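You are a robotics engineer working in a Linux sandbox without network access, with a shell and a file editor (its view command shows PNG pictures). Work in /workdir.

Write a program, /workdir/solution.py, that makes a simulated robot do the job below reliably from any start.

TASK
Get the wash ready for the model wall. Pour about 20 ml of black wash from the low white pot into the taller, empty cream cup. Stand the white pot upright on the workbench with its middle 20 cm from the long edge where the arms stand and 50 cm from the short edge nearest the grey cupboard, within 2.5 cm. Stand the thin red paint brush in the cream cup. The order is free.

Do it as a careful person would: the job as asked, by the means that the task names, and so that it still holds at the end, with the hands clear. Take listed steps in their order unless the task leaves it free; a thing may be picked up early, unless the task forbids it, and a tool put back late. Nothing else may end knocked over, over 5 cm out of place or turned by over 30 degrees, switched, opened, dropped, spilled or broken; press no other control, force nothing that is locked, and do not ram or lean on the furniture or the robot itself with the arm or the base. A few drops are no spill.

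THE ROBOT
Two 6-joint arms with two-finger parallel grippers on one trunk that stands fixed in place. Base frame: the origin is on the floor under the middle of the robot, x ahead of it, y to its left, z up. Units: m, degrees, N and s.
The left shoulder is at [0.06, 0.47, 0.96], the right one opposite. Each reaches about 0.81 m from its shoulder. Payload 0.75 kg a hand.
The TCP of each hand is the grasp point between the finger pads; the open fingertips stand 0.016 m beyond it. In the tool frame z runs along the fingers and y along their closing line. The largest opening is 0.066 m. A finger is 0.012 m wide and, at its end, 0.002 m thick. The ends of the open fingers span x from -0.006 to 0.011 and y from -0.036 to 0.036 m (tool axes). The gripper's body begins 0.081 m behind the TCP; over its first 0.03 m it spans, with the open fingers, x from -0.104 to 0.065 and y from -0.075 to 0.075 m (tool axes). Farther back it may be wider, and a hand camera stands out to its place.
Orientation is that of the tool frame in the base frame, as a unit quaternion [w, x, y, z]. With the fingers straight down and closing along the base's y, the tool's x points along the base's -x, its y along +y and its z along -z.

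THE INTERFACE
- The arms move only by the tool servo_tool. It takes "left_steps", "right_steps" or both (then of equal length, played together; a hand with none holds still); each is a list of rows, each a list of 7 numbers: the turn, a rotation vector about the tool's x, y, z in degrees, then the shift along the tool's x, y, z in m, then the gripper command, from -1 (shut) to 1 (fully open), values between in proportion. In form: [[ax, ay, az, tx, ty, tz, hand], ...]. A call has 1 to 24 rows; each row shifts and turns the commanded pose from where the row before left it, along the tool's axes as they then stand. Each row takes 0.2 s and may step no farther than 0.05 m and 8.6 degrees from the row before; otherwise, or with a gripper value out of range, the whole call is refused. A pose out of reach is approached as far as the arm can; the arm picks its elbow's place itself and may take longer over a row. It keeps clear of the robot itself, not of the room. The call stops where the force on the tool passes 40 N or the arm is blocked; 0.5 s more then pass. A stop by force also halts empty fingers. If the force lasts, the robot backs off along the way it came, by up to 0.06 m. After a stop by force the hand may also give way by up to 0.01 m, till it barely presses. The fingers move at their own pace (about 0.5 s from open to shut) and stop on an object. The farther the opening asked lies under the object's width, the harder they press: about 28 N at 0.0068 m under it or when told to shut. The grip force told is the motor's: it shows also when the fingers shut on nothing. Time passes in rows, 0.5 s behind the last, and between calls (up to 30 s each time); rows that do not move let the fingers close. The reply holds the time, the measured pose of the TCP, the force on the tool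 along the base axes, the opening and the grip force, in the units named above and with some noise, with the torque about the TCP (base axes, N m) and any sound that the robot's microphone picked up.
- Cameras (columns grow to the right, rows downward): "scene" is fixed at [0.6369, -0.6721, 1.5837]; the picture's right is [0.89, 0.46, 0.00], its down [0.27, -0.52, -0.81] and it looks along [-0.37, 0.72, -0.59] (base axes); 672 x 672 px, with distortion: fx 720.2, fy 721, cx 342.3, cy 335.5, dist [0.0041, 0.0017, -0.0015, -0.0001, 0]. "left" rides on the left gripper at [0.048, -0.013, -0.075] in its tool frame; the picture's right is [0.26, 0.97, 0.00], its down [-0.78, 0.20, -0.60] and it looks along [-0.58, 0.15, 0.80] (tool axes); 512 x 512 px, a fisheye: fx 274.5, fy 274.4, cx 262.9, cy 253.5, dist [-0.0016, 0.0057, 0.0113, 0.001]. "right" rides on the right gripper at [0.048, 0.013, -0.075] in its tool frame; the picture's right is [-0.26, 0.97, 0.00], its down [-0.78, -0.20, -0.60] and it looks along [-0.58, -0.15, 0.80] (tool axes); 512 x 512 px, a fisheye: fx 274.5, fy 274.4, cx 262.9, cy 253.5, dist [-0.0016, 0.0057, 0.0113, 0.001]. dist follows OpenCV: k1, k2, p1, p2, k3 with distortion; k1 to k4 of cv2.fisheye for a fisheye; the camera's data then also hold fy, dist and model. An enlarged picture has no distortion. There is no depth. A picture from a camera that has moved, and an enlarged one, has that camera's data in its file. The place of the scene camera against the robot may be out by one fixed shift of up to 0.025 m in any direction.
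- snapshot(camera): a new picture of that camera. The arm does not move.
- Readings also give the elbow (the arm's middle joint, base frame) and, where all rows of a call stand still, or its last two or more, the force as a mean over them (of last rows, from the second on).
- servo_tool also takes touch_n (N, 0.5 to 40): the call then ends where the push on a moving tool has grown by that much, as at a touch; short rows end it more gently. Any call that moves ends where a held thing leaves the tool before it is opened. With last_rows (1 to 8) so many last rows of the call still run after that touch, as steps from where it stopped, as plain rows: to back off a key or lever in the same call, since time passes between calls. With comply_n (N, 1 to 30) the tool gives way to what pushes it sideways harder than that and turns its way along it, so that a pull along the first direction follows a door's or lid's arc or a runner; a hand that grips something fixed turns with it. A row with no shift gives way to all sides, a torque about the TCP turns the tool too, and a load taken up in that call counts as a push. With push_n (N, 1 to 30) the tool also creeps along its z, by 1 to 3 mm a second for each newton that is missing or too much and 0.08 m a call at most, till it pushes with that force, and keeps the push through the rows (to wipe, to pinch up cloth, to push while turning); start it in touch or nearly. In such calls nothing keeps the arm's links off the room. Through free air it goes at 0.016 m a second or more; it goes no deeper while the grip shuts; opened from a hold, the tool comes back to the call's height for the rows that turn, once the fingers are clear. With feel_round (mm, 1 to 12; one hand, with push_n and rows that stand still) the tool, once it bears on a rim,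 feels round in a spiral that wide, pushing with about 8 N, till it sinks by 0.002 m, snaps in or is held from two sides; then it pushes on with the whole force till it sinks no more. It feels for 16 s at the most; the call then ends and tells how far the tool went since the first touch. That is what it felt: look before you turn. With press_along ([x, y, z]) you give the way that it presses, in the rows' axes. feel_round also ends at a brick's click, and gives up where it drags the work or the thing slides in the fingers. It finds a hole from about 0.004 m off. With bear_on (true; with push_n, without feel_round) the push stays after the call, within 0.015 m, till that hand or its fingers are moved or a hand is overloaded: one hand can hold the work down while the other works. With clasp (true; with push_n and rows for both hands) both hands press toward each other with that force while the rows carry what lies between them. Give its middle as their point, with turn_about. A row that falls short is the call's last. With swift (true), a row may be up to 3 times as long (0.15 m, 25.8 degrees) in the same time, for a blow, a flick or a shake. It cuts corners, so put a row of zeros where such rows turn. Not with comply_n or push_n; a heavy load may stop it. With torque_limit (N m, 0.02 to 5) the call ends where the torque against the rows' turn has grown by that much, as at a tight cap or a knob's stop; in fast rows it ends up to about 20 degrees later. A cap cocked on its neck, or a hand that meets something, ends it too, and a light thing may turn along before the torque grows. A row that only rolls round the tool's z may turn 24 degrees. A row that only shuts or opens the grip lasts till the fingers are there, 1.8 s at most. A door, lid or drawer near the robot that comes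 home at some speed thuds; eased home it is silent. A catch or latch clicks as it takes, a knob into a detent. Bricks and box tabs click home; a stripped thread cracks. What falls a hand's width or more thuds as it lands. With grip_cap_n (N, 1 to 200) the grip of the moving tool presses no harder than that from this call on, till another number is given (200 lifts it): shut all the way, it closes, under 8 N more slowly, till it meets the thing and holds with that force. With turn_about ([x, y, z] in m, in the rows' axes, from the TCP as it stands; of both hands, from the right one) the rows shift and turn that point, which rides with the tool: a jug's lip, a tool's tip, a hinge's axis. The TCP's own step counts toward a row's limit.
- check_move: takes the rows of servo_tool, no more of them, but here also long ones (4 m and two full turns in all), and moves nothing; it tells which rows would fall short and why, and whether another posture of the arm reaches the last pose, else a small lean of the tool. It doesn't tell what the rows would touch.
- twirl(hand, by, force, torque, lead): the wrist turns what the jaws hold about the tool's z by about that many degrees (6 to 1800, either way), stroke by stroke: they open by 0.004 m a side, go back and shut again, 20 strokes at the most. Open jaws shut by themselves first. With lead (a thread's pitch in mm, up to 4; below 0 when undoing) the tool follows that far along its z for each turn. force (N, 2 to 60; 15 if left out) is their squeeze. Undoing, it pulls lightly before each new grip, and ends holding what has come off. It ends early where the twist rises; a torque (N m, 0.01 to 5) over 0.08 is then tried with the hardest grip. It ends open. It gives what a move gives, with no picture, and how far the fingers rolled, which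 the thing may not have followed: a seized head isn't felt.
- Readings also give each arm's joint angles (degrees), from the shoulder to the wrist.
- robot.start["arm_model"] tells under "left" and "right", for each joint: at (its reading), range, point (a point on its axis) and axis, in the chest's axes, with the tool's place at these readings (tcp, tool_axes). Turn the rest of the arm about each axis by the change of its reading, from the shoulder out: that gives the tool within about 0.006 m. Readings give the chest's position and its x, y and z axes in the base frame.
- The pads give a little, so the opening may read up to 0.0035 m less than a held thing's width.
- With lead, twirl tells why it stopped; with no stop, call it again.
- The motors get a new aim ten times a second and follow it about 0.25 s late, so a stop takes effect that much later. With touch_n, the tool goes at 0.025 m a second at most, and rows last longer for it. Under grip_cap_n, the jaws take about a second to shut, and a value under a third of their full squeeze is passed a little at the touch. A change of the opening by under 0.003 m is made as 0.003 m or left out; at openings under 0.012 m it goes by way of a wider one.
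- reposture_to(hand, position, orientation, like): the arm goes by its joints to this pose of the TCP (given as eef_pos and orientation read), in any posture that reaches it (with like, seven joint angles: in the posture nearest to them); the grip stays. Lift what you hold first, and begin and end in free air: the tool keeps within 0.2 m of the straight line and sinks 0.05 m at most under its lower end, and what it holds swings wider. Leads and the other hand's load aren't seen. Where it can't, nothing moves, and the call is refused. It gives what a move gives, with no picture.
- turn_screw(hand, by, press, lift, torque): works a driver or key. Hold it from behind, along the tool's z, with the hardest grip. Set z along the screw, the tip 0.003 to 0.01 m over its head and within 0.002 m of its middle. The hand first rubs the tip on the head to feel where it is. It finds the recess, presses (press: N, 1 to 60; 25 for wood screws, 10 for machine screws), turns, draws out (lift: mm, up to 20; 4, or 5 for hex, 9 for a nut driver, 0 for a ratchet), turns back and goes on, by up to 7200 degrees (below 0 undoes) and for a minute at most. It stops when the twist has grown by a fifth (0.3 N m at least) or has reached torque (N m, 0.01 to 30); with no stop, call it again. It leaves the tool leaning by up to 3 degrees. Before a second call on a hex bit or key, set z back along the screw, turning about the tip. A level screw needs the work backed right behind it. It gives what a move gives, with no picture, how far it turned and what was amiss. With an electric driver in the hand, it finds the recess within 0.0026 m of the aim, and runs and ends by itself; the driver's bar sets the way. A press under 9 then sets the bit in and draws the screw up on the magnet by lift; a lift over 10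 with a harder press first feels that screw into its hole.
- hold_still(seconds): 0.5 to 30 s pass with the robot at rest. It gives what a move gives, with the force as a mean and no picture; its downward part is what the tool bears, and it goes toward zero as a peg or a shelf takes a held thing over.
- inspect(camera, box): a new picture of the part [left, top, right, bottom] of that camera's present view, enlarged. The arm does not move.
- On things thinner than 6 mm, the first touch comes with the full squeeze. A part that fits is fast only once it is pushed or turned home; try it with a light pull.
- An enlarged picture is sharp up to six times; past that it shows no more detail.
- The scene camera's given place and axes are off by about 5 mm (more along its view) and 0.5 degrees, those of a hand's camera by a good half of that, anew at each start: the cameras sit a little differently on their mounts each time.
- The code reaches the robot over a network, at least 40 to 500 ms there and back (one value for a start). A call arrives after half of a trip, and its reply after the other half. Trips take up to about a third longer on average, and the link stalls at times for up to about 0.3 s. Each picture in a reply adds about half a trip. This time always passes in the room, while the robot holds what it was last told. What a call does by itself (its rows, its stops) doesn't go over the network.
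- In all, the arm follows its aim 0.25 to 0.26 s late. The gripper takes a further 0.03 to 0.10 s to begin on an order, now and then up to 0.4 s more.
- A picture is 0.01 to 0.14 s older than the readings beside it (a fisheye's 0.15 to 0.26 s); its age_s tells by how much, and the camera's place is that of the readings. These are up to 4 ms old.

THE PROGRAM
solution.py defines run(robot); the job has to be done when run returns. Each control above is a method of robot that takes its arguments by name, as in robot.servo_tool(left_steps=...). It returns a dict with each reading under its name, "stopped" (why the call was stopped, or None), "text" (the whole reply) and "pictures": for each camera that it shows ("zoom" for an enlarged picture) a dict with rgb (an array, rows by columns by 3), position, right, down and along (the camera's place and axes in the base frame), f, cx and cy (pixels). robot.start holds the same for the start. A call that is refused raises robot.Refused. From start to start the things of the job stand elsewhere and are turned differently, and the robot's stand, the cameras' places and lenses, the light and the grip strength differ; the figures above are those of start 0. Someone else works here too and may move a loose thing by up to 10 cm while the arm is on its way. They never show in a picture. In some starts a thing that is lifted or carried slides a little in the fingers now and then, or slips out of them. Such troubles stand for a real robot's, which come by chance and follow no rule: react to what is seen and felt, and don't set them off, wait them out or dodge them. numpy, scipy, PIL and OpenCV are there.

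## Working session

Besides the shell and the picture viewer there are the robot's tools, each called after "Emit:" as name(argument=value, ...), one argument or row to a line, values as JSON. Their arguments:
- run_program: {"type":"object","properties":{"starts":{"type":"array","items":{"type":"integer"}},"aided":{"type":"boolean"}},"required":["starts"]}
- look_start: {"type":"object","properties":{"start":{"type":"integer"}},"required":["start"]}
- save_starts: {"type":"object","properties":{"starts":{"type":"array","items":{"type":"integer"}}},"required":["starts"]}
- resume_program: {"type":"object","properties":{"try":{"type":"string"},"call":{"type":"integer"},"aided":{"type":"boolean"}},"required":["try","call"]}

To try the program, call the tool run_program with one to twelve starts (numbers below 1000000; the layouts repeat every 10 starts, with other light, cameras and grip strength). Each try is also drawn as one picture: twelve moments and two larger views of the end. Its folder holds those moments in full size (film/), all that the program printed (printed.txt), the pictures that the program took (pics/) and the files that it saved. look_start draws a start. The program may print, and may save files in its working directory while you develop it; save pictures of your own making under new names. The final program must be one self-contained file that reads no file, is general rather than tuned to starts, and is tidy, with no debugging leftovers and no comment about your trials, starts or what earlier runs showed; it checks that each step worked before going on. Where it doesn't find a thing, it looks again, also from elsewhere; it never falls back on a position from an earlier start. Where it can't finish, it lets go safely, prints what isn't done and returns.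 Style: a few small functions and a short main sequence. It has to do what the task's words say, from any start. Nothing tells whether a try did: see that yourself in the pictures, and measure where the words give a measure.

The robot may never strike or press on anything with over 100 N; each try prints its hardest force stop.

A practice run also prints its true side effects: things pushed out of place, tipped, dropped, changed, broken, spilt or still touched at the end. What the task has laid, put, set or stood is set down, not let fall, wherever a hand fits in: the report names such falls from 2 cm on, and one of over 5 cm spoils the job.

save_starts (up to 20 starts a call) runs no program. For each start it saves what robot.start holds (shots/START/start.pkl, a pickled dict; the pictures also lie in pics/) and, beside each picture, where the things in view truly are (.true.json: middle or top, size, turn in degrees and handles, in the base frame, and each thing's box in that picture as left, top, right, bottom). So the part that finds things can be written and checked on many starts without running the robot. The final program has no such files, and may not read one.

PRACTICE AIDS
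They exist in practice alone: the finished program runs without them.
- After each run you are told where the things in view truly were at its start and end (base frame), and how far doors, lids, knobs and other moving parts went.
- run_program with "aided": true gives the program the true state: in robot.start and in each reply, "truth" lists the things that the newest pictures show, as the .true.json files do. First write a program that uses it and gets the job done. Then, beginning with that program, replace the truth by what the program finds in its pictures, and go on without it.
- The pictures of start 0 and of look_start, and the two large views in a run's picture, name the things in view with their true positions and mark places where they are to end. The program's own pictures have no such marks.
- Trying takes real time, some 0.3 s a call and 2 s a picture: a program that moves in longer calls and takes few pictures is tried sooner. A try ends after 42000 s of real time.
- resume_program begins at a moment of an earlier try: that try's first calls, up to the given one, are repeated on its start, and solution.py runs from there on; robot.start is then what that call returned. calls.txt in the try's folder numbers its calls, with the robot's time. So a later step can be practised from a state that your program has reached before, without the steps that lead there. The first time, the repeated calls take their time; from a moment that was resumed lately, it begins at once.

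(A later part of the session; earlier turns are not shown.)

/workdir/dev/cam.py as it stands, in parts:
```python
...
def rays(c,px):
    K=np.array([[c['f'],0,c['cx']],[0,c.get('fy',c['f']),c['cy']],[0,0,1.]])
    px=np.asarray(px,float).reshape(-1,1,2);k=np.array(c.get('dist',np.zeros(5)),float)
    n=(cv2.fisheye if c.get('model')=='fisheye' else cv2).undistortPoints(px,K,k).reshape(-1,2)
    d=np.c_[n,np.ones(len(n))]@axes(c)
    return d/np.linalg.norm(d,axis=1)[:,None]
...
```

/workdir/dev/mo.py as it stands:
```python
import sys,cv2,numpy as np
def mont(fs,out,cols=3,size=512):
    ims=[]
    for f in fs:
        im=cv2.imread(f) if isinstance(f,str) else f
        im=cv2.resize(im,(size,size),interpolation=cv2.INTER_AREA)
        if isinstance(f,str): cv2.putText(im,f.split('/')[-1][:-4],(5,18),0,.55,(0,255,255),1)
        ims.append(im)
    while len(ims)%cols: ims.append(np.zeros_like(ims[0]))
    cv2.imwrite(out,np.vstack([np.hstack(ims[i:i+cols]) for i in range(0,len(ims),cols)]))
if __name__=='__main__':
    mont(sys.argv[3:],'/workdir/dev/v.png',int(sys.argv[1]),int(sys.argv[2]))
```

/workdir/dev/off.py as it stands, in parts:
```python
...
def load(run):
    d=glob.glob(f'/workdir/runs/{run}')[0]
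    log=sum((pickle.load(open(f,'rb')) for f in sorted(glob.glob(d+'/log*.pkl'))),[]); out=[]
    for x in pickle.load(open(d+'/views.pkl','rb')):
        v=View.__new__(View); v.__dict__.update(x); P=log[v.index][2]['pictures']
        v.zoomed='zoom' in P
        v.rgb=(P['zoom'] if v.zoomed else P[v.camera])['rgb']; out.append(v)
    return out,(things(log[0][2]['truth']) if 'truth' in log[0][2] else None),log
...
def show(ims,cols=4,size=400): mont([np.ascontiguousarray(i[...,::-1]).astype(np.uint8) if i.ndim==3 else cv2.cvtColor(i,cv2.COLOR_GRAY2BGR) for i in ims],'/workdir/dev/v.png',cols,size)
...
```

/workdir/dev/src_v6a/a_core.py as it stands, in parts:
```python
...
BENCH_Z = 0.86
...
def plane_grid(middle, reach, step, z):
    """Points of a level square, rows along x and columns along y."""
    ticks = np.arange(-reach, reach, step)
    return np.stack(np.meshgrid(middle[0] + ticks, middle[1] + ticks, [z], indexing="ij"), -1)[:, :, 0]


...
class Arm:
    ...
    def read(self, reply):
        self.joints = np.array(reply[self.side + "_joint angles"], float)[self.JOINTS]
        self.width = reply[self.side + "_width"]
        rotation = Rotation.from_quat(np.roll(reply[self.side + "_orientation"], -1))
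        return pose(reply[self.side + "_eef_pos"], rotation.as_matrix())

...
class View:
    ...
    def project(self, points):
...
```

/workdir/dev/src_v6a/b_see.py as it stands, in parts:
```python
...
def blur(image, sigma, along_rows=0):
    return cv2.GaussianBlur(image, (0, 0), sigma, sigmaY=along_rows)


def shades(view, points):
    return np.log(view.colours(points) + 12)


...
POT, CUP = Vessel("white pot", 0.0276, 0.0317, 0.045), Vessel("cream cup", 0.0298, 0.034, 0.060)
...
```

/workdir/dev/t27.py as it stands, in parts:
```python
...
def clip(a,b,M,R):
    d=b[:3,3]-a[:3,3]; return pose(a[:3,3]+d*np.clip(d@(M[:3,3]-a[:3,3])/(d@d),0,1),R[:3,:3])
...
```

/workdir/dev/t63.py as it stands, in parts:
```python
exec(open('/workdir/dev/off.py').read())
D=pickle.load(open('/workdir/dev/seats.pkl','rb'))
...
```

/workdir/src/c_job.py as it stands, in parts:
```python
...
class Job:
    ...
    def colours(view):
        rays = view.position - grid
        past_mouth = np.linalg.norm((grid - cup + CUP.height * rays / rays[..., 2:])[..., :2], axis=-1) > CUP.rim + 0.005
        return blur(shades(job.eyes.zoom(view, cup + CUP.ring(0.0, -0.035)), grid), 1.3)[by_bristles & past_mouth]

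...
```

Emit:
run_program(
  starts=[100,101,102,103,104,105,106,107,108,109],
  aided=true,
)

```text
start 100: the program ran to its end; ended at 679 s after 423 calls; force stops 0; side effects: none; picture: runs/035_start100/film.png
truly, at the start (base frame, m): wash pot middle [0.532, 0.222, 0.883], turned 133.0 degrees; mixing cup middle [0.386, 0.222, 0.89], turned -102.0 degrees; workbench top [0.75, -0.09, 0.86], turned 90.0 degrees; red paint brush middle [0.359, -0.132, 0.867], turned 91.0 degrees; lid middle [0.4, 0.35, 0.953], turned 65.0 degrees; lid middle [0.408, 0.408, 0.953], turned 77.0 degrees; black paint bottle middle [0.4, 0.35, 0.909], turned 65.0 degrees; lid middle [0.4, 0.466, 0.953], turned 89.0 degrees; white paint bottle middle [0.408, 0.408, 0.909], turned 77.0 degrees; grey paint bottle middle [0.4, 0.466, 0.909], turned 89.0 degrees; lid middle [0.408, 0.524, 0.953], turned 101.0 degrees; dryer speed switch middle [0.487, -0.376, 0.91], slid to 0.0 (shut 0.0, open 0.02); small model wall middle [0.52, 0.38, 0.889], turned -84.0 degrees; dryer heat switch middle [0.481, -0.324, 0.902], slid to 0.01 (shut 0.0, open 0.02); umber paint bottle middle [0.408, 0.524, 0.909], turned 101.0 degrees; hair dryer middle [0.537, -0.369, 0.9], turned 6.0 degrees
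truly, at the end (base frame, m): wash pot middle [0.552, 0.248, 0.883], turned 128.0 degrees; mixing cup middle [0.388, 0.214, 0.89], turned -94.0 degrees; workbench top [0.75, -0.09, 0.86], turned 90.0 degrees; red paint brush middle [0.422, 0.207, 0.931], turned 175.0 degrees; lid middle [0.408, 0.408, 0.953], turned 77.0 degrees; lid middle [0.4, 0.35, 0.953], turned 65.0 degrees; lid middle [0.4, 0.466, 0.953], turned 89.0 degrees; lid middle [0.408, 0.524, 0.953], turned 101.0 degrees; white paint bottle middle [0.408, 0.408, 0.909], turned 77.0 degrees; black paint bottle middle [0.4, 0.35, 0.909], turned 65.0 degrees; grey paint bottle middle [0.4, 0.466, 0.909], turned 89.0 degrees; lid middle [0.4, 0.582, 0.953], turned 113.0 degrees; umber paint bottle middle [0.408, 0.524, 0.909], turned 101.0 degrees; dryer speed switch middle [0.487, -0.376, 0.91], slid to 0.0 (shut 0.0, open 0.02); ochre paint bottle middle [0.4, 0.582, 0.909], turned 113.0 degrees; dryer heat switch middle [0.481, -0.324, 0.902], slid to 0.01 (shut 0.0, open 0.02)
truly, parts that move: dryer speed switch slides from 0 (shut) to 20 (open) mm: 0 at the start, 0 to 0 on the way, 0 at the end; dryer heat switch slides from 0 (shut) to 20 (open) mm: 10 at the start, 10 to 10 on the way, 10 at the end; water spray bottle trigger turns from 0 (shut) to 20 (open) degrees: -0 at the start, -0 to -0 on the way, -0 at the end
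cup 0.0; pot 37.3; cup 21.0; pot 18.0; By their levels, the pot has given 19 ml and the cup holds 21 ml.
cup 19.3; Wash seems to run out of the cup, so the brush is seated anew.
Wash seems to run out of the cup, so the brush is seated anew.
stand_brush: the right arm can't bring the brush to the cup
cup 20.3; Wash seems to run out of the cup, so the brush is seated anew.
Wash seems to run out of the cup, so the brush is seated anew.
stand_brush: the right arm can't bring the brush to the cup
cup 17.9; Wash seems to run out of the cup, so the brush is seated anew.
Wash seems to run out of the cup, so the brush is seated anew.
stand_brush: the right arm can't bring the brush to the cup

start 101: the program ran to its end; ended at 413 s after 219 calls; force stops 0; side effects: none; picture: runs/035_start101/film.png
truly, at the start (base frame, m): wash pot middle [0.632, 0.251, 0.883], turned -136.0 degrees; mixing cup middle [0.411, 0.202, 0.89], turned 54.0 degrees; workbench top [0.75, -0.09, 0.86], turned 90.0 degrees; red paint brush middle [0.359, -0.132, 0.867], turned 91.0 degrees; lid middle [0.4, 0.35, 0.953], turned 65.0 degrees; lid middle [0.408, 0.408, 0.953], turned 77.0 degrees; black paint bottle middle [0.4, 0.35, 0.909], turned 65.0 degrees; lid middle [0.4, 0.466, 0.953], turned 89.0 degrees; white paint bottle middle [0.408, 0.408, 0.909], turned 77.0 degrees; grey paint bottle middle [0.4, 0.466, 0.909], turned 89.0 degrees; dryer speed switch middle [0.487, -0.376, 0.91], slid to 0.0 (shut 0.0, open 0.02); lid middle [0.408, 0.524, 0.953], turned 101.0 degrees; small model wall middle [0.52, 0.38, 0.889], turned -84.0 degrees; long palette middle [0.443, 0.084, 0.864], turned 90.0 degrees; dryer heat switch middle [0.481, -0.324, 0.902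], slid to 0.01 (shut 0.0, open 0.02); hair dryer middle [0.537, -0.369, 0.9], turned 6.0 degrees
truly, at the end (base frame, m): wash pot middle [0.552, 0.251, 0.883], turned -140.0 degrees; mixing cup middle [0.411, 0.202, 0.89], turned 54.0 degrees; workbench top [0.75, -0.09, 0.86], turned 90.0 degrees; red paint brush middle [0.445, 0.205, 0.931], turned -178.0 degrees; lid middle [0.408, 0.408, 0.953], turned 77.0 degrees; lid middle [0.4, 0.35, 0.953], turned 65.0 degrees; lid middle [0.4, 0.466, 0.953], turned 89.0 degrees; lid middle [0.408, 0.524, 0.953], turned 101.0 degrees; white paint bottle middle [0.408, 0.408, 0.909], turned 77.0 degrees; black paint bottle middle [0.4, 0.35, 0.909], turned 65.0 degrees; grey paint bottle middle [0.4, 0.466, 0.909], turned 89.0 degrees; lid middle [0.4, 0.582, 0.953], turned 113.0 degrees; umber paint bottle middle [0.408, 0.524, 0.909], turned 101.0 degrees; dryer speed switch middle [0.487, -0.376, 0.91], slid to 0.0 (shut 0.0, open 0.02); dryer heat switch middle [0.481, -0.324, 0.902], slid to 0.01 (shut 0.0, open 0.02); ochre paint bottle middle [0.4, 0.582, 0.909], turned 113.0 degrees
truly, parts that move: dryer speed switch slides from 0 (shut) to 20 (open) mm: 0 at the start, 0 to 0 on the way, 0 at the end; dryer heat switch slides from 0 (shut) to 20 (open) mm: 10 at the start, 10 to 10 on the way, 10 at the end; water spray bottle trigger turns from 0 (shut) to 20 (open) degrees: -0 at the start, -0 to -0 on the way, -0 at the end
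cup 0.0; pot 42.5; cup 19.4; pot 22.9; By their levels, the pot has given 20 ml and the cup holds 19 ml.
cup 20.6; Wash seems to run out of the cup, so the brush is seated anew.
Wash seems to run out of the cup, so the brush is seated anew.
stand_brush: the right arm can't bring the brush to the cup

start 102: the program ran to its end; ended at 405 s after 206 calls; force stops 0; side effects: spilled 5 ml or g; something was spilt; picture: runs/035_start102/film.png
truly, at the start (base frame, m): wash pot middle [0.645, 0.276, 0.883], turned 95.0 degrees; mixing cup middle [0.448, 0.172, 0.89], turned -75.0 degrees; workbench top [0.75, -0.09, 0.86], turned 90.0 degrees; red paint brush middle [0.359, -0.132, 0.867], turned 91.0 degrees; lid middle [0.4, 0.35, 0.953], turned 65.0 degrees; lid middle [0.408, 0.408, 0.953], turned 77.0 degrees; black paint bottle middle [0.4, 0.35, 0.909], turned 65.0 degrees; lid middle [0.4, 0.466, 0.953], turned 89.0 degrees; white paint bottle middle [0.408, 0.408, 0.909], turned 77.0 degrees; grey paint bottle middle [0.4, 0.466, 0.909], turned 89.0 degrees; lid middle [0.408, 0.524, 0.953], turned 101.0 degrees; dryer speed switch middle [0.487, -0.376, 0.91], slid to 0.0 (shut 0.0, open 0.02); small model wall middle [0.52, 0.38, 0.889], turned -84.0 degrees; dryer heat switch middle [0.481, -0.324, 0.902], slid to 0.01 (shut 0.0, open 0.02); umber paint bottle middle [0.408, 0.524, 0.909], turned 101.0 degrees; hair dryer middle [0.537, -0.369, 0.9], turned 6.0 degrees
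truly, at the end (base frame, m): wash pot middle [0.55, 0.241, 0.883], turned 59.0 degrees; mixing cup middle [0.448, 0.172, 0.89], turned -75.0 degrees; workbench top [0.75, -0.09, 0.86], turned 90.0 degrees; red paint brush middle [0.436, 0.204, 0.931], turned -63.0 degrees; lid middle [0.408, 0.408, 0.953], turned 77.0 degrees; lid middle [0.4, 0.35, 0.953], turned 65.0 degrees; lid middle [0.4, 0.466, 0.953], turned 89.0 degrees; lid middle [0.408, 0.524, 0.953], turned 101.0 degrees; white paint bottle middle [0.408, 0.408, 0.909], turned 77.0 degrees; black paint bottle middle [0.4, 0.35, 0.909], turned 65.0 degrees; grey paint bottle middle [0.4, 0.466, 0.909], turned 89.0 degrees; lid middle [0.4, 0.582, 0.953], turned 113.0 degrees; umber paint bottle middle [0.408, 0.524, 0.909], turned 101.0 degrees; dryer speed switch middle [0.487, -0.376, 0.91], slid to 0.0 (shut 0.0, open 0.02); ochre paint bottle middle [0.4, 0.582, 0.909], turned 113.0 degrees; dryer heat switch middle [0.481, -0.324, 0.902], slid to 0.01 (shut 0.0, open 0.02)
truly, parts that move: dryer speed switch slides from 0 (shut) to 20 (open) mm: 0 at the start, 0 to 0 on the way, 0 at the end; dryer heat switch slides from 0 (shut) to 20 (open) mm: 10 at the start, 10 to 10 on the way, 10 at the end; water spray bottle trigger turns from 0 (shut) to 20 (open) degrees: -0 at the start, -0 to -0 on the way, -0 at the end
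cup 0.0; pot 40.8; cup 19.8; pot 20.5; By their levels, the pot has given 20 ml and the cup holds 20 ml.
stand_brush: the brush is not where it was
cup 21.3; Wash seems to run out of the cup, so the brush is seated anew.
stand_brush: the right arm can't bring the brush to the cup

start 103: the program ran to its end; ended at 416 s after 241 calls; force stops 0; side effects: none; picture: runs/035_start103/film.png
truly, at the start (base frame, m): wash pot middle [0.693, 0.221, 0.883], turned -21.0 degrees; mixing cup middle [0.342, 0.175, 0.89], turned -173.0 degrees; workbench top [0.7, -0.14, 0.86], turned 90.0 degrees; red paint brush middle [0.309, -0.182, 0.867], turned 91.0 degrees; lid middle [0.35, 0.3, 0.953], turned 65.0 degrees; lid middle [0.358, 0.358, 0.953], turned 77.0 degrees; black paint bottle middle [0.35, 0.3, 0.909], turned 65.0 degrees; lid middle [0.35, 0.416, 0.953], turned 89.0 degrees; white paint bottle middle [0.358, 0.358, 0.909], turned 77.0 degrees; dryer speed switch middle [0.437, -0.426, 0.91], slid to 0.0 (shut 0.0, open 0.02); foam offcut middle [0.33, 0.082, 0.861], turned 140.0 degrees; dryer heat switch middle [0.431, -0.374, 0.902], slid to 0.01 (shut 0.0, open 0.02); hair dryer middle [0.487, -0.419, 0.9], turned 6.0 degrees; grey paint bottle middle [0.35, 0.416, 0.909], turned 89.0 degrees; lid middle [0.358, 0.474, 0.953], turned 101.0 degrees; small model wall middle [0.47, 0.33, 0.889], turned -84.0 degrees
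truly, at the end (base frame, m): wash pot middle [0.504, 0.2, 0.883], turned -42.0 degrees; mixing cup middle [0.345, 0.173, 0.89], turned -165.0 degrees; workbench top [0.7, -0.14, 0.86], turned 90.0 degrees; red paint brush middle [0.378, 0.181, 0.93], turned -166.0 degrees; lid middle [0.35, 0.416, 0.953], turned 89.0 degrees; lid middle [0.358, 0.358, 0.953], turned 77.0 degrees; lid middle [0.358, 0.474, 0.953], turned 101.0 degrees; lid middle [0.35, 0.3, 0.953], turned 65.0 degrees; lid middle [0.35, 0.532, 0.953], turned 113.0 degrees; grey paint bottle middle [0.35, 0.416, 0.909], turned 89.0 degrees; white paint bottle middle [0.358, 0.358, 0.909], turned 77.0 degrees; umber paint bottle middle [0.358, 0.474, 0.909], turned 101.0 degrees; black paint bottle middle [0.35, 0.3, 0.909], turned 65.0 degrees; dryer speed switch middle [0.437, -0.426, 0.91], slid to 0.0 (shut 0.0, open 0.02); dryer heat switch middle [0.431, -0.374, 0.902], slid to 0.01 (shut 0.0, open 0.02); ochre paint bottle middle [0.35, 0.532, 0.909], turned 113.0 degrees
truly, parts that move: dryer speed switch slides from 0 (shut) to 20 (open) mm: 0 at the start, 0 to 0 on the way, 0 at the end; dryer heat switch slides from 0 (shut) to 20 (open) mm: 10 at the start, 10 to 10 on the way, 10 at the end; water spray bottle trigger turns from 0 (shut) to 20 (open) degrees: -0 at the start, -0 to -0 on the way, -0 at the end
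cup 0.0; pot 43.8; cup 18.7; pot 23.2; By their levels, the pot has given 21 ml and the cup holds 19 ml.
cup 19.7; Wash seems to run out of the cup, so the brush is seated anew.
Wash seems to run out of the cup, so the brush is seated anew.
Wash seems to run out of the cup, so the brush is seated anew.
stand_brush: the right arm can't bring the brush to the cup

start 104: the program ran to its end; ended at 434 s after 227 calls; force stops 0; side effects: none; picture: runs/035_start104/film.png
truly, at the start (base frame, m): wash pot middle [0.655, 0.2, 0.883], turned -74.0 degrees; mixing cup middle [0.391, 0.174, 0.89], turned -106.0 degrees; workbench top [0.7, -0.14, 0.86], turned 90.0 degrees; red paint brush middle [0.309, -0.182, 0.867], turned 91.0 degrees; lid middle [0.35, 0.3, 0.953], turned 65.0 degrees; lid middle [0.358, 0.358, 0.953], turned 77.0 degrees; black paint bottle middle [0.35, 0.3, 0.909], turned 65.0 degrees; dryer speed switch middle [0.437, -0.426, 0.91], slid to 0.0 (shut 0.0, open 0.02); lid middle [0.35, 0.416, 0.953], turned 89.0 degrees; white paint bottle middle [0.358, 0.358, 0.909], turned 77.0 degrees; dryer heat switch middle [0.431, -0.374, 0.902], slid to 0.01 (shut 0.0, open 0.02); foam offcut middle [0.33, 0.082, 0.861], turned 140.0 degrees; hair dryer middle [0.487, -0.419, 0.9], turned 6.0 degrees; grey paint bottle middle [0.35, 0.416, 0.909], turned 89.0 degrees; small model wall middle [0.47, 0.33, 0.889], turned -84.0 degrees; long palette middle [0.393, 0.034, 0.864], turned 90.0 degrees
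truly, at the end (base frame, m): wash pot middle [0.5, 0.196, 0.883], turned -132.0 degrees; mixing cup middle [0.39, 0.175, 0.89], turned -107.0 degrees; workbench top [0.7, -0.14, 0.86], turned 90.0 degrees; red paint brush middle [0.377, 0.206, 0.931], turned -62.0 degrees; lid middle [0.35, 0.416, 0.953], turned 89.0 degrees; lid middle [0.358, 0.358, 0.953], turned 77.0 degrees; lid middle [0.358, 0.474, 0.953], turned 101.0 degrees; lid middle [0.35, 0.3, 0.953], turned 65.0 degrees; lid middle [0.35, 0.532, 0.953], turned 113.0 degrees; grey paint bottle middle [0.35, 0.416, 0.909], turned 89.0 degrees; white paint bottle middle [0.358, 0.358, 0.909], turned 77.0 degrees; umber paint bottle middle [0.358, 0.474, 0.909], turned 101.0 degrees; black paint bottle middle [0.35, 0.3, 0.909], turned 65.0 degrees; ochre paint bottle middle [0.35, 0.532, 0.909], turned 113.0 degrees; dryer speed switch middle [0.437, -0.426, 0.91], slid to 0.0 (shut 0.0, open 0.02); dryer heat switch middle [0.431, -0.374, 0.902], slid to 0.01 (shut 0.0, open 0.02)
truly, parts that move: dryer speed switch slides from 0 (shut) to 20 (open) mm: 0 at the start, 0 to 0 on the way, 0 at the end; dryer heat switch slides from 0 (shut) to 20 (open) mm: 10 at the start, 10 to 10 on the way, 10 at the end; water spray bottle trigger turns from 0 (shut) to 20 (open) degrees: -0 at the start, -0 to -0 on the way, -0 at the end
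cup 0.0; pot 42.7; cup 20.4; pot 22.7; By their levels, the pot has given 20 ml and the cup holds 20 ml.
cup 21.8; Wash seems to run out of the cup, so the brush is seated anew.
Wash seems to run out of the cup, so the brush is seated anew.
Wash seems to run out of the cup, so the brush is seated anew.
stand_brush: the right arm can't bring the brush to the cup

start 105: the program ran to its end; ended at 422 s after 238 calls; force stops 0; side effects: none; picture: runs/035_start105/film.png
truly, at the start (base frame, m): wash pot middle [0.493, 0.172, 0.883], turned 98.0 degrees; mixing cup middle [0.352, 0.097, 0.89], turned -19.0 degrees; workbench top [0.7, -0.19, 0.86], turned 90.0 degrees; red paint brush middle [0.309, -0.232, 0.867], turned 91.0 degrees; lid middle [0.35, 0.25, 0.953], turned 65.0 degrees; lid middle [0.358, 0.308, 0.953], turned 77.0 degrees; black paint bottle middle [0.35, 0.25, 0.909], turned 65.0 degrees; model wall middle [0.406, -0.15, 0.895], turned 137.0 degrees; long palette middle [0.393, -0.016, 0.864], turned 90.0 degrees; foam offcut middle [0.33, 0.032, 0.861], turned 140.0 degrees; white paint bottle middle [0.358, 0.308, 0.909], turned 77.0 degrees; lid middle [0.35, 0.366, 0.953], turned 89.0 degrees; square palette middle [0.448, -0.088, 0.864], turned 90.0 degrees; cracked wall end middle [0.453, -0.194, 0.88], turned 137.0 degrees; grey paint bottle middle [0.35, 0.366, 0.909], turned 89.0 degrees; rinse tin middle [0.528, -0.035, 0.901], turned 90.0 degrees
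truly, at the end (base frame, m): wash pot middle [0.502, 0.148, 0.883], turned 86.0 degrees; mixing cup middle [0.352, 0.097, 0.89], turned -20.0 degrees; workbench top [0.7, -0.19, 0.86], turned 90.0 degrees; red paint brush middle [0.337, 0.128, 0.931], turned -58.0 degrees; lid middle [0.35, 0.366, 0.953], turned 89.0 degrees; lid middle [0.358, 0.424, 0.953], turned 101.0 degrees; lid middle [0.358, 0.308, 0.953], turned 77.0 degrees; lid middle [0.35, 0.25, 0.953], turned 65.0 degrees; grey paint bottle middle [0.35, 0.366, 0.909], turned 89.0 degrees; umber paint bottle middle [0.358, 0.424, 0.909], turned 101.0 degrees; ochre paint bottle middle [0.35, 0.482, 0.909], turned 113.0 degrees; white paint bottle middle [0.358, 0.308, 0.909], turned 77.0 degrees; dryer heat switch middle [0.431, -0.424, 0.902], slid to 0.01 (shut 0.0, open 0.02); dryer speed switch middle [0.437, -0.476, 0.91], slid to 0.0 (shut 0.0, open 0.02); black paint bottle middle [0.35, 0.25, 0.909], turned 65.0 degrees; hair dryer middle [0.487, -0.469, 0.9], turned 6.0 degrees
truly, parts that move: dryer heat switch slides from 0 (shut) to 20 (open) mm: 10 at the start, 10 to 10 on the way, 10 at the end; dryer speed switch slides from 0 (shut) to 20 (open) mm: 0 at the start, 0 to 0 on the way, 0 at the end; water spray bottle trigger turns from 0 (shut) to 20 (open) degrees: -0 at the start, -0 to -0 on the way, -0 at the end
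cup 0.0; pot 37.0; cup 20.7; pot 17.6; By their levels, the pot has given 19 ml and the cup holds 21 ml.
cup 18.7; Wash seems to run out of the cup, so the brush is seated anew.
Wash seems to run out of the cup, so the brush is seated anew.
Wash seems to run out of the cup, so the brush is seated anew.
stand_brush: the right arm can't bring the brush to the cup

start 106: the program ran to its end; ended at 388 s after 228 calls; force stops 0; side effects: none; picture: runs/035_start106/film.png
truly, at the start (base frame, m): wash pot middle [0.682, 0.235, 0.883], turned 115.0 degrees; mixing cup middle [0.411, 0.177, 0.89], turned 26.0 degrees; workbench top [0.75, -0.14, 0.86], turned 90.0 degrees; red paint brush middle [0.359, -0.182, 0.867], turned 91.0 degrees; lid middle [0.4, 0.3, 0.953], turned 65.0 degrees; lid middle [0.408, 0.358, 0.953], turned 77.0 degrees; lid middle [0.4, 0.416, 0.953], turned 89.0 degrees; black paint bottle middle [0.4, 0.3, 0.909], turned 65.0 degrees; white paint bottle middle [0.408, 0.358, 0.909], turned 77.0 degrees; lid middle [0.408, 0.474, 0.953], turned 101.0 degrees; grey paint bottle middle [0.4, 0.416, 0.909], turned 89.0 degrees; model wall middle [0.456, -0.1, 0.895], turned 137.0 degrees; long palette middle [0.443, 0.034, 0.864], turned 90.0 degrees; umber paint bottle middle [0.408, 0.474, 0.909], turned 101.0 degrees; lid middle [0.4, 0.532, 0.953], turned 113.0 degrees; small model wall middle [0.52, 0.33, 0.889], turned -84.0 degrees
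truly, at the end (base frame, m): wash pot middle [0.553, 0.198, 0.883], turned 107.0 degrees; mixing cup middle [0.411, 0.177, 0.89], turned 25.0 degrees; workbench top [0.75, -0.14, 0.86], turned 90.0 degrees; red paint brush middle [0.4, 0.21, 0.931], turned -66.0 degrees; lid middle [0.4, 0.416, 0.953], turned 89.0 degrees; lid middle [0.408, 0.358, 0.953], turned 77.0 degrees; lid middle [0.408, 0.474, 0.953], turned 101.0 degrees; lid middle [0.4, 0.3, 0.953], turned 65.0 degrees; lid middle [0.4, 0.532, 0.953], turned 113.0 degrees; grey paint bottle middle [0.4, 0.416, 0.909], turned 89.0 degrees; white paint bottle middle [0.408, 0.358, 0.909], turned 77.0 degrees; umber paint bottle middle [0.408, 0.474, 0.909], turned 101.0 degrees; black paint bottle middle [0.4, 0.3, 0.909], turned 65.0 degrees; ochre paint bottle middle [0.4, 0.532, 0.909], turned 113.0 degrees; dryer speed switch middle [0.487, -0.426, 0.91], slid to 0.0 (shut 0.0, open 0.02); dryer heat switch middle [0.481, -0.374, 0.902], slid to 0.01 (shut 0.0, open 0.02)
truly, parts that move: dryer heat switch slides from 0 (shut) to 20 (open) mm: 10 at the start, 10 to 10 on the way, 10 at the end; dryer speed switch slides from 0 (shut) to 20 (open) mm: 0 at the start, 0 to 0 on the way, 0 at the end; water spray bottle trigger turns from 0 (shut) to 20 (open) degrees: -0 at the start, -0 to -0 on the way, -0 at the end
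cup 0.0; pot 43.4; cup 20.0; pot 24.1; By their levels, the pot has given 19 ml and the cup holds 20 ml.
cup 18.3; Wash seems to run out of the cup, so the brush is seated anew.
Wash seems to run out of the cup, so the brush is seated anew.
Wash seems to run out of the cup, so the brush is seated anew.
stand_brush: the right arm can't bring the brush to the cup

start 107: the program ran to its end; ended at 456 s after 241 calls; force stops 0; side effects: spilled 6 ml or g; something was spilt; picture: runs/035_start107/film.png
truly, at the start (base frame, m): wash pot middle [0.665, 0.197, 0.883], turned 14.0 degrees; mixing cup middle [0.384, 0.125, 0.89], turned 167.0 degrees; workbench top [0.7, -0.14, 0.86], turned 90.0 degrees; red paint brush middle [0.309, -0.182, 0.867], turned 91.0 degrees; lid middle [0.35, 0.3, 0.953], turned 65.0 degrees; lid middle [0.358, 0.358, 0.953], turned 77.0 degrees; black paint bottle middle [0.35, 0.3, 0.909], turned 65.0 degrees; model wall middle [0.406, -0.1, 0.895], turned 137.0 degrees; lid middle [0.35, 0.416, 0.953], turned 89.0 degrees; white paint bottle middle [0.358, 0.358, 0.909], turned 77.0 degrees; long palette middle [0.393, 0.034, 0.864], turned 90.0 degrees; square palette middle [0.448, -0.038, 0.864], turned 90.0 degrees; cracked wall end middle [0.453, -0.145, 0.88], turned 137.0 degrees; grey paint bottle middle [0.35, 0.416, 0.909], turned 89.0 degrees; small model wall middle [0.47, 0.33, 0.889], turned -84.0 degrees; lid middle [0.358, 0.474, 0.953], turned 101.0 degrees
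truly, at the end (base frame, m): wash pot middle [0.501, 0.194, 0.883], turned 6.0 degrees; mixing cup middle [0.381, 0.12, 0.89], turned 163.0 degrees; workbench top [0.7, -0.14, 0.86], turned 90.0 degrees; red paint brush middle [0.393, 0.152, 0.931], turned -107.0 degrees; lid middle [0.35, 0.416, 0.953], turned 89.0 degrees; lid middle [0.358, 0.358, 0.953], turned 77.0 degrees; lid middle [0.358, 0.474, 0.953], turned 101.0 degrees; lid middle [0.35, 0.3, 0.953], turned 65.0 degrees; lid middle [0.35, 0.532, 0.953], turned 113.0 degrees; grey paint bottle middle [0.35, 0.416, 0.909], turned 89.0 degrees; white paint bottle middle [0.358, 0.358, 0.909], turned 77.0 degrees; umber paint bottle middle [0.358, 0.474, 0.909], turned 101.0 degrees; black paint bottle middle [0.35, 0.3, 0.909], turned 65.0 degrees; ochre paint bottle middle [0.35, 0.532, 0.909], turned 113.0 degrees; dryer speed switch middle [0.437, -0.426, 0.91], slid to 0.0 (shut 0.0, open 0.02); dryer heat switch middle [0.431, -0.374, 0.902], slid to 0.01 (shut 0.0, open 0.02)
truly, parts that move: dryer heat switch slides from 0 (shut) to 20 (open) mm: 10 at the start, 10 to 10 on the way, 10 at the end; dryer speed switch slides from 0 (shut) to 20 (open) mm: 0 at the start, 0 to 0 on the way, 0 at the end; water spray bottle trigger turns from 0 (shut) to 20 (open) degrees: -0 at the start, -0 to -0 on the way, -0 at the end
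cup 0.0; pot 39.3; cup 19.9; pot 20.4; By their levels, the pot has given 19 ml and the cup holds 20 ml.
stand_brush: the brush is not where it was
cup 19.0; Wash seems to run out of the cup, so the brush is seated anew.
Wash seems to run out of the cup, so the brush is seated anew.
Wash seems to run out of the cup, so the brush is seated anew.

start 108: the program ran to its end; ended at 1138 s after 603 calls; force stops 0; side effects: none; picture: runs/035_start108/film.png
truly, at the start (base frame, m): wash pot middle [0.622, 0.187, 0.883], turned -21.0 degrees; mixing cup middle [0.412, 0.217, 0.89], turned 106.0 degrees; workbench top [0.75, -0.14, 0.86], turned 90.0 degrees; red paint brush middle [0.359, -0.182, 0.867], turned 91.0 degrees; lid middle [0.4, 0.3, 0.953], turned 65.0 degrees; lid middle [0.408, 0.358, 0.953], turned 77.0 degrees; lid middle [0.4, 0.416, 0.953], turned 89.0 degrees; black paint bottle middle [0.4, 0.3, 0.909], turned 65.0 degrees; white paint bottle middle [0.408, 0.358, 0.909], turned 77.0 degrees; lid middle [0.408, 0.474, 0.953], turned 101.0 degrees; grey paint bottle middle [0.4, 0.416, 0.909], turned 89.0 degrees; dryer speed switch middle [0.487, -0.426, 0.91], slid to 0.0 (shut 0.0, open 0.02); umber paint bottle middle [0.408, 0.474, 0.909], turned 101.0 degrees; lid middle [0.4, 0.532, 0.953], turned 113.0 degrees; dryer heat switch middle [0.481, -0.374, 0.902], slid to 0.01 (shut 0.0, open 0.02); small model wall middle [0.52, 0.33, 0.889], turned -84.0 degrees
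truly, at the end (base frame, m): wash pot middle [0.549, 0.2, 0.883], turned -43.0 degrees; mixing cup middle [0.394, 0.214, 0.89], turned 118.0 degrees; workbench top [0.75, -0.14, 0.86], turned 90.0 degrees; red paint brush middle [0.407, -0.243, 0.867], turned 75.0 degrees; lid middle [0.4, 0.416, 0.953], turned 89.0 degrees; lid middle [0.408, 0.358, 0.953], turned 77.0 degrees; lid middle [0.408, 0.474, 0.953], turned 101.0 degrees; lid middle [0.4, 0.3, 0.953], turned 65.0 degrees; grey paint bottle middle [0.4, 0.416, 0.909], turned 89.0 degrees; white paint bottle middle [0.408, 0.358, 0.909], turned 77.0 degrees; umber paint bottle middle [0.408, 0.474, 0.909], turned 101.0 degrees; black paint bottle middle [0.4, 0.3, 0.909], turned 65.0 degrees; ochre paint bottle middle [0.4, 0.532, 0.909], turned 113.0 degrees; dryer speed switch middle [0.487, -0.426, 0.91], slid to 0.0 (shut 0.0, open 0.02); dryer heat switch middle [0.481, -0.374, 0.902], slid to 0.01 (shut 0.0, open 0.02); small model wall middle [0.52, 0.33, 0.889], turned -84.0 degrees
truly, parts that move: dryer speed switch slides from 0 (shut) to 20 (open) mm: 0 at the start, 0 to 0 on the way, 0 at the end; dryer heat switch slides from 0 (shut) to 20 (open) mm: 10 at the start, 10 to 10 on the way, 10 at the end; water spray bottle trigger turns from 0 (shut) to 20 (open) degrees: -0 at the start, -0 to -0 on the way, -0 at the end
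cup 0.0; pot 41.7; cup 20.3; pot 21.6; By their levels, the pot has given 20 ml and the cup holds 20 ml.
stand_brush: the right arm was stopped on its way
stand_brush: the brush is not where it was
cup 18.4; Wash seems to run out of the cup, so the brush is seated anew.
stand_brush: the right arm can't bring the brush to the cup
cup 20.1; Wash seems to run out of the cup, so the brush is seated anew.
stand_brush: the right arm can't bring the brush to the cup
cup 20.4; Wash seems to run out of the cup, so the brush is seated anew.
Wash seems to run out of the cup, so the brush is seated anew.
stand_brush: the right arm can't bring the brush to the cup
cup 18.0; Wash seems to run out of the cup, so the brush is seated anew.
stand_brush: the right arm can't bring the brush to the cup
Not done: standing the brush in the cup.

start 109: the program ran to its end; ended at 434 s after 268 calls; force stops 0; side effects: none; picture: runs/035_start109/film.png
truly, at the start (base frame, m): wash pot middle [0.633, 0.138, 0.883], turned -40.0 degrees; mixing cup middle [0.399, 0.13, 0.89], turned -34.0 degrees; workbench top [0.75, -0.19, 0.86], turned 90.0 degrees; red paint brush middle [0.359, -0.232, 0.867], turned 91.0 degrees; lid middle [0.4, 0.25, 0.953], turned 65.0 degrees; lid middle [0.408, 0.308, 0.953], turned 77.0 degrees; black paint bottle middle [0.4, 0.25, 0.909], turned 65.0 degrees; lid middle [0.4, 0.366, 0.953], turned 89.0 degrees; white paint bottle middle [0.408, 0.308, 0.909], turned 77.0 degrees; model wall middle [0.456, -0.15, 0.895], turned 137.0 degrees; grey paint bottle middle [0.4, 0.366, 0.909], turned 89.0 degrees; lid middle [0.408, 0.424, 0.953], turned 101.0 degrees; long palette middle [0.443, -0.016, 0.864], turned 90.0 degrees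; small model wall middle [0.52, 0.28, 0.889], turned -84.0 degrees; square palette middle [0.498, -0.088, 0.864], turned 90.0 degrees; umber paint bottle middle [0.408, 0.424, 0.909], turned 101.0 degrees
truly, at the end (base frame, m): wash pot middle [0.554, 0.15, 0.883], turned -53.0 degrees; mixing cup middle [0.396, 0.131, 0.89], turned -39.0 degrees; workbench top [0.75, -0.19, 0.86], turned 90.0 degrees; red paint brush middle [0.381, 0.162, 0.93], turned -64.0 degrees; lid middle [0.4, 0.366, 0.953], turned 89.0 degrees; lid middle [0.408, 0.424, 0.953], turned 101.0 degrees; lid middle [0.4, 0.482, 0.953], turned 113.0 degrees; lid middle [0.408, 0.308, 0.953], turned 77.0 degrees; lid middle [0.4, 0.25, 0.953], turned 65.0 degrees; grey paint bottle middle [0.4, 0.366, 0.909], turned 89.0 degrees; umber paint bottle middle [0.408, 0.424, 0.909], turned 101.0 degrees; ochre paint bottle middle [0.4, 0.482, 0.909], turned 113.0 degrees; white paint bottle middle [0.408, 0.308, 0.909], turned 77.0 degrees; black paint bottle middle [0.4, 0.25, 0.909], turned 65.0 degrees; dryer heat switch middle [0.481, -0.424, 0.902], slid to 0.01 (shut 0.0, open 0.02); dryer speed switch middle [0.487, -0.476, 0.91], slid to 0.0 (shut 0.0, open 0.02)
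truly, parts that move: dryer heat switch slides from 0 (shut) to 20 (open) mm: 10 at the start, 10 to 10 on the way, 10 at the end; dryer speed switch slides from 0 (shut) to 20 (open) mm: 0 at the start, 0 to 0 on the way, 0 at the end; water spray bottle trigger turns from 0 (shut) to 20 (open) degrees: -0 at the start, -0 to -0 on the way, -0 at the end
cup 0.0; pot 45.6; cup 22.0; pot 24.6; By their levels, the pot has given 21 ml and the cup holds 22 ml.
stand_brush: the brush is not where it was
cup 20.7; Wash seems to run out of the cup, so the brush is seated anew.
Wash seems to run out of the cup, so the brush is seated anew.
Wash seems to run out of the cup, so the brush is seated anew.
stand_brush: the right arm can't bring the brush to the cup
```

```bash
cd /workdir; for s in 100 101 102 103 104 105 106 107 108 109; do echo "== $s"; grep -E "^EXP" runs/035_start$s/notes.txt | cut -c5- | tr '\n' ';'; echo; done; grep -B6 -A3 "40 N (the" runs/035_start108/notes.txt | cut -c1-150
```

```text
== 100
dry 169 16 33,-10,41 y166 c386,222,-102;held w5.6 23,-2,51 to -12;dry 188 16 32,-14,41 y161 c390,222,-103;dry 272 16 33,-10,41 y165 c383,219,-99;held w5.6 25,-3,51 to -12;LEAK 291 15 32,-13,41 y160 c385,219,-100;dry 374 16 34,-7,41 y173 c382,216,-96;held w5.6 26,2,49 to -12;dry 393 16 34,-7,41 y175 c388,214,-94;
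== 101
dry 170 16 34,-1,41 y175 c411,202,54;held w0.0 34,4,41 to -12;dry 189 16 34,3,41 y-177 c411,202,54;
== 102
LEAK 186 5 -12,32,41 y-63 c448,172,-75;
== 103
dry 173 16 34,4,40 y-173 c342,175,-173;held w0.0 34,4,40 to 12;dry 192 16 41,7,33 y-170 c348,177,-172;held w0.0 34,6,40 to 24;dry 211 16 42,10,31 y-166 c350,177,-169;
== 104
dry 158 16 -17,30,40 y-57 c391,174,-106;held w0.0 -15,31,41 to 12;dry 177 16 -15,31,41 y-60 c391,174,-106;held w0.0 -15,31,41 to -12;dry 196 16 -18,39,32 y-62 c389,181,-107;
== 105
dry 169 16 -19,28,41 y-52 c352,97,-19;held w0.0 -16,30,41 to -12;dry 188 16 -21,38,31 y-55 c347,104,-18;held w0.0 -17,30,41 to -24;dry 207 16 -19,40,30 y-60 c350,107,-18;
== 106
LEAK 161 14 -17,30,41 y-58 c411,177,26;held w0.0 -13,32,41 to 12;dry 178 16 -13,32,41 y-63 c411,177,26;held w0.0 -13,32,41 to -12;dry 197 16 -14,39,33 y-65 c409,183,25;
== 107
dry 185 16 -15,31,40 y-62 c384,125,167;held w5.6 -4,35,51 to -12;LEAK 204 3 0,35,41 y-87 c381,120,163;held w0.0 12,32,41 to 12;LEAK 210 3 12,32,41 y-107 c381,120,163;held w0.0 12,32,41 to -24;end True 220 12,32,41 y-107 c381,120,163;
== 108
dry 227 16 33,-10,41 y163 c412,217,106;dry 328 16 33,-10,41 y164 c411,218,107;dry 441 16 33,-9,41 y163 c408,217,108;held w5.6 20,-2,52 to -12;dry 460 16 31,-15,40 y155 c411,222,105;LEAK 569 15 33,-8,40 y166 c396,215,116;
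== 109
dry 199 16 -18,30,41 y-56 c399,130,-34;held w0.0 -14,31,41 to -12;dry 218 16 -21,39,29 y-62 c396,138,-34;held w0.0 -16,31,40 to -24;dry 237 16 -20,40,28 y-64 c395,140,-35;
```

```bash
cd /workdir; cat > dev/t64.py <<'EOF'
exec(open('/workdir/dev/off.py').read())
import re
ims=[]
for s in range(100,110):
    views,T,log=load(f'035_start{s}'); V={v.index:v for v in views}; out=[]
    for line in open(f'/workdir/runs/035_start{s}/notes.txt'):
        m=re.match(r' +fit cream cup (\d+) \[(.*?)\] ([\d.]+)',line)
        if m and float(m[3])>.7: cup=np.array(m[2].split(),float)
        m=re.match(r'EXP (dry|LEAK) (\d+) (\d+) (\S+)',line)
        if not m or int(m[3])<4: continue
        n,k=int(m[2]),int(m[3]); last=n+k-1-(k%2)
        grid=plane_grid(cup,0.028,0.0004,BENCH_Z+.06); mask=np.linalg.norm((grid-cup)[...,:2],axis=-1)<0.028
        a,b=(blur(shades(V[i],grid).mean(-1),1.2) for i in (last-2,last)); d=(b-a)[mask]
        out.append('%s z%s r%d'%(m[1],m[4].split(',')[2],(np.abs(d-np.median(d))>.15).sum()))
        if m[1]=='LEAK' and k>10:
            g=plane_grid(cup,.065,.0005,BENCH_Z); i=n+k-1; j=n+(k-1)%2
            A,B=V[j].colours(g),V[i].colours(g); df=blur(np.log(B+12)-np.log(A+12),2.6)
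            ims+=[255*(A.clip(0,255)/255)**.7,255*(B.clip(0,255)/255)**.7,np.repeat((np.linalg.norm(df-np.median(df,(0,1)),axis=-1)*700).clip(0,255)[...,None],3,-1)]
    print(s,'; '.join(out))
show(ims,3,230)
EOF
OMP_NUM_THREADS=1 python3 dev/t64.py
```

```text
100 dry z41 r868; dry z41 r1453; dry z41 r1404; LEAK z41 r1329; dry z41 r1244; dry z41 r1174
101 dry z41 r1366; dry z41 r1417
102 LEAK z41 r1418
103 dry z40 r1325; dry z33 r0; dry z31 r610
104 dry z40 r1073; dry z41 r1278; dry z32 r0
105 dry z41 r1562; dry z31 r2; dry z30 r0
106 LEAK z41 r1367; dry z41 r1362; dry z33 r0
107 dry z40 r1649
108 dry z41 r1848; dry z41 r1441; dry z41 r1802; dry z40 r1636; LEAK z40 r1181
109 dry z41 r2002; dry z29 r0; dry z28 r0
```

View /workdir/dev/v.png

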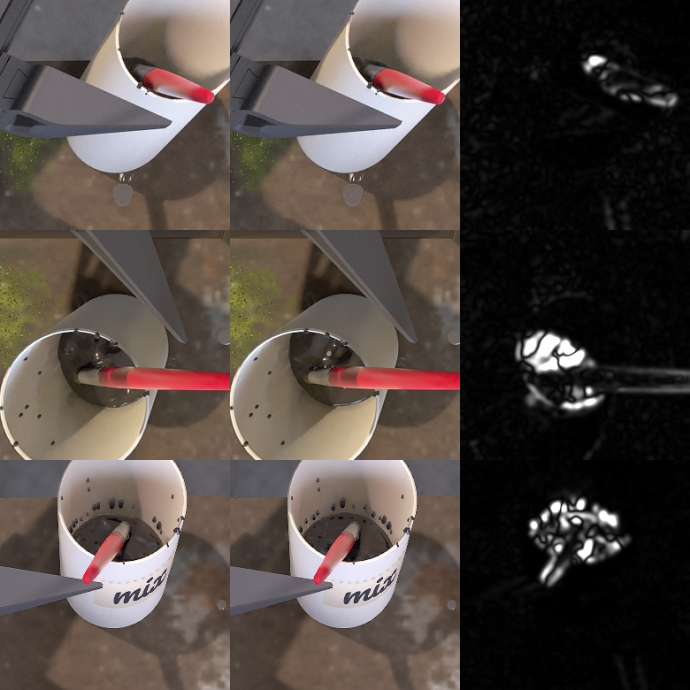

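```bash
cd /workdir; cat > dev/t65.py <<'EOF'
exec(open('/workdir/dev/off.py').read())
import re
R=[]
for d in sorted(glob.glob('/workdir/runs/0*')):
    if not os.path.exists(d+'/views.pkl') or not os.path.exists(d+'/notes.txt'): continue
    txt=open(d+'/notes.txt').read()
    hits=re.findall(r"fit cream cup (\d+) \[([^\]]*)\] ([\d.]+)\n< inspect \S+ \('cream cup', (?:np.float64\()?([\d.]+)",txt)
    hits=[h for h in hits if float(h[3])>3]
    if not hits: continue
    try: views,T,log=load(os.path.basename(d))
    except Exception as e: continue
    V={v.index:v for v in views}; i,p,_,ml=hits[0]; v=V[int(i)]; cup=np.array(p.split(),float)
    g=plane_grid(cup,.03,.0003,BENCH_Z+.01); rays=v.position-g
    mask=(np.linalg.norm((g-cup)[...,:2],axis=-1)<.024)&(np.linalg.norm((g-cup+.05*rays/rays[...,2:])[...,:2],axis=-1)<.028)
    L=shades(v,g).mean(-1); e=np.abs(blur(L,1.5)-blur(L,4))[mask]
    px=v.project(cup+CUP.mouth); m=px.mean(0); h=np.ptp(px,axis=0).max()*.52; k=100/h
    im=cv2.warpAffine(v.rgb,np.array([[k,0,(h-m[0])*k],[0,k,(h-m[1])*k]]),(200,200),flags=cv2.INTER_CUBIC)
    R.append((np.percentile(e,90),os.path.basename(d),float(ml),255*(im/255.)**.6))
R.sort(key=lambda r:r[0]); print(len(R),sorted({r[1][:3] for r in R}),[(round(float(r[0]),3),r[1],round(r[2])) for r in R[:14]])
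show([r[3] for r in R[:14]],7,170)
EOF
OMP_NUM_THREADS=1 timeout 560 python3 dev/t65.py
```

```text
78 ['014', '015', '016', '025', '027', '028', '030', '032', '033', '034', '035'] [(0.04, '033_start95', 21), (0.042, '030_start95', 17), (0.045, '032_start104', 21), (0.046, '034_start94', 21), (0.046, '025_start74', 20), (0.047, '033_start97', 21), (0.047, '030_start97', 18), (0.047, '025_start79', 19), (0.048, '033_start87', 21), (0.049, '027_start47', 17), (0.05, '034_start95', 21), (0.05, '028_start86', 21), (0.05, '033_start96', 18), (0.051, '034_start102', 18)]
```

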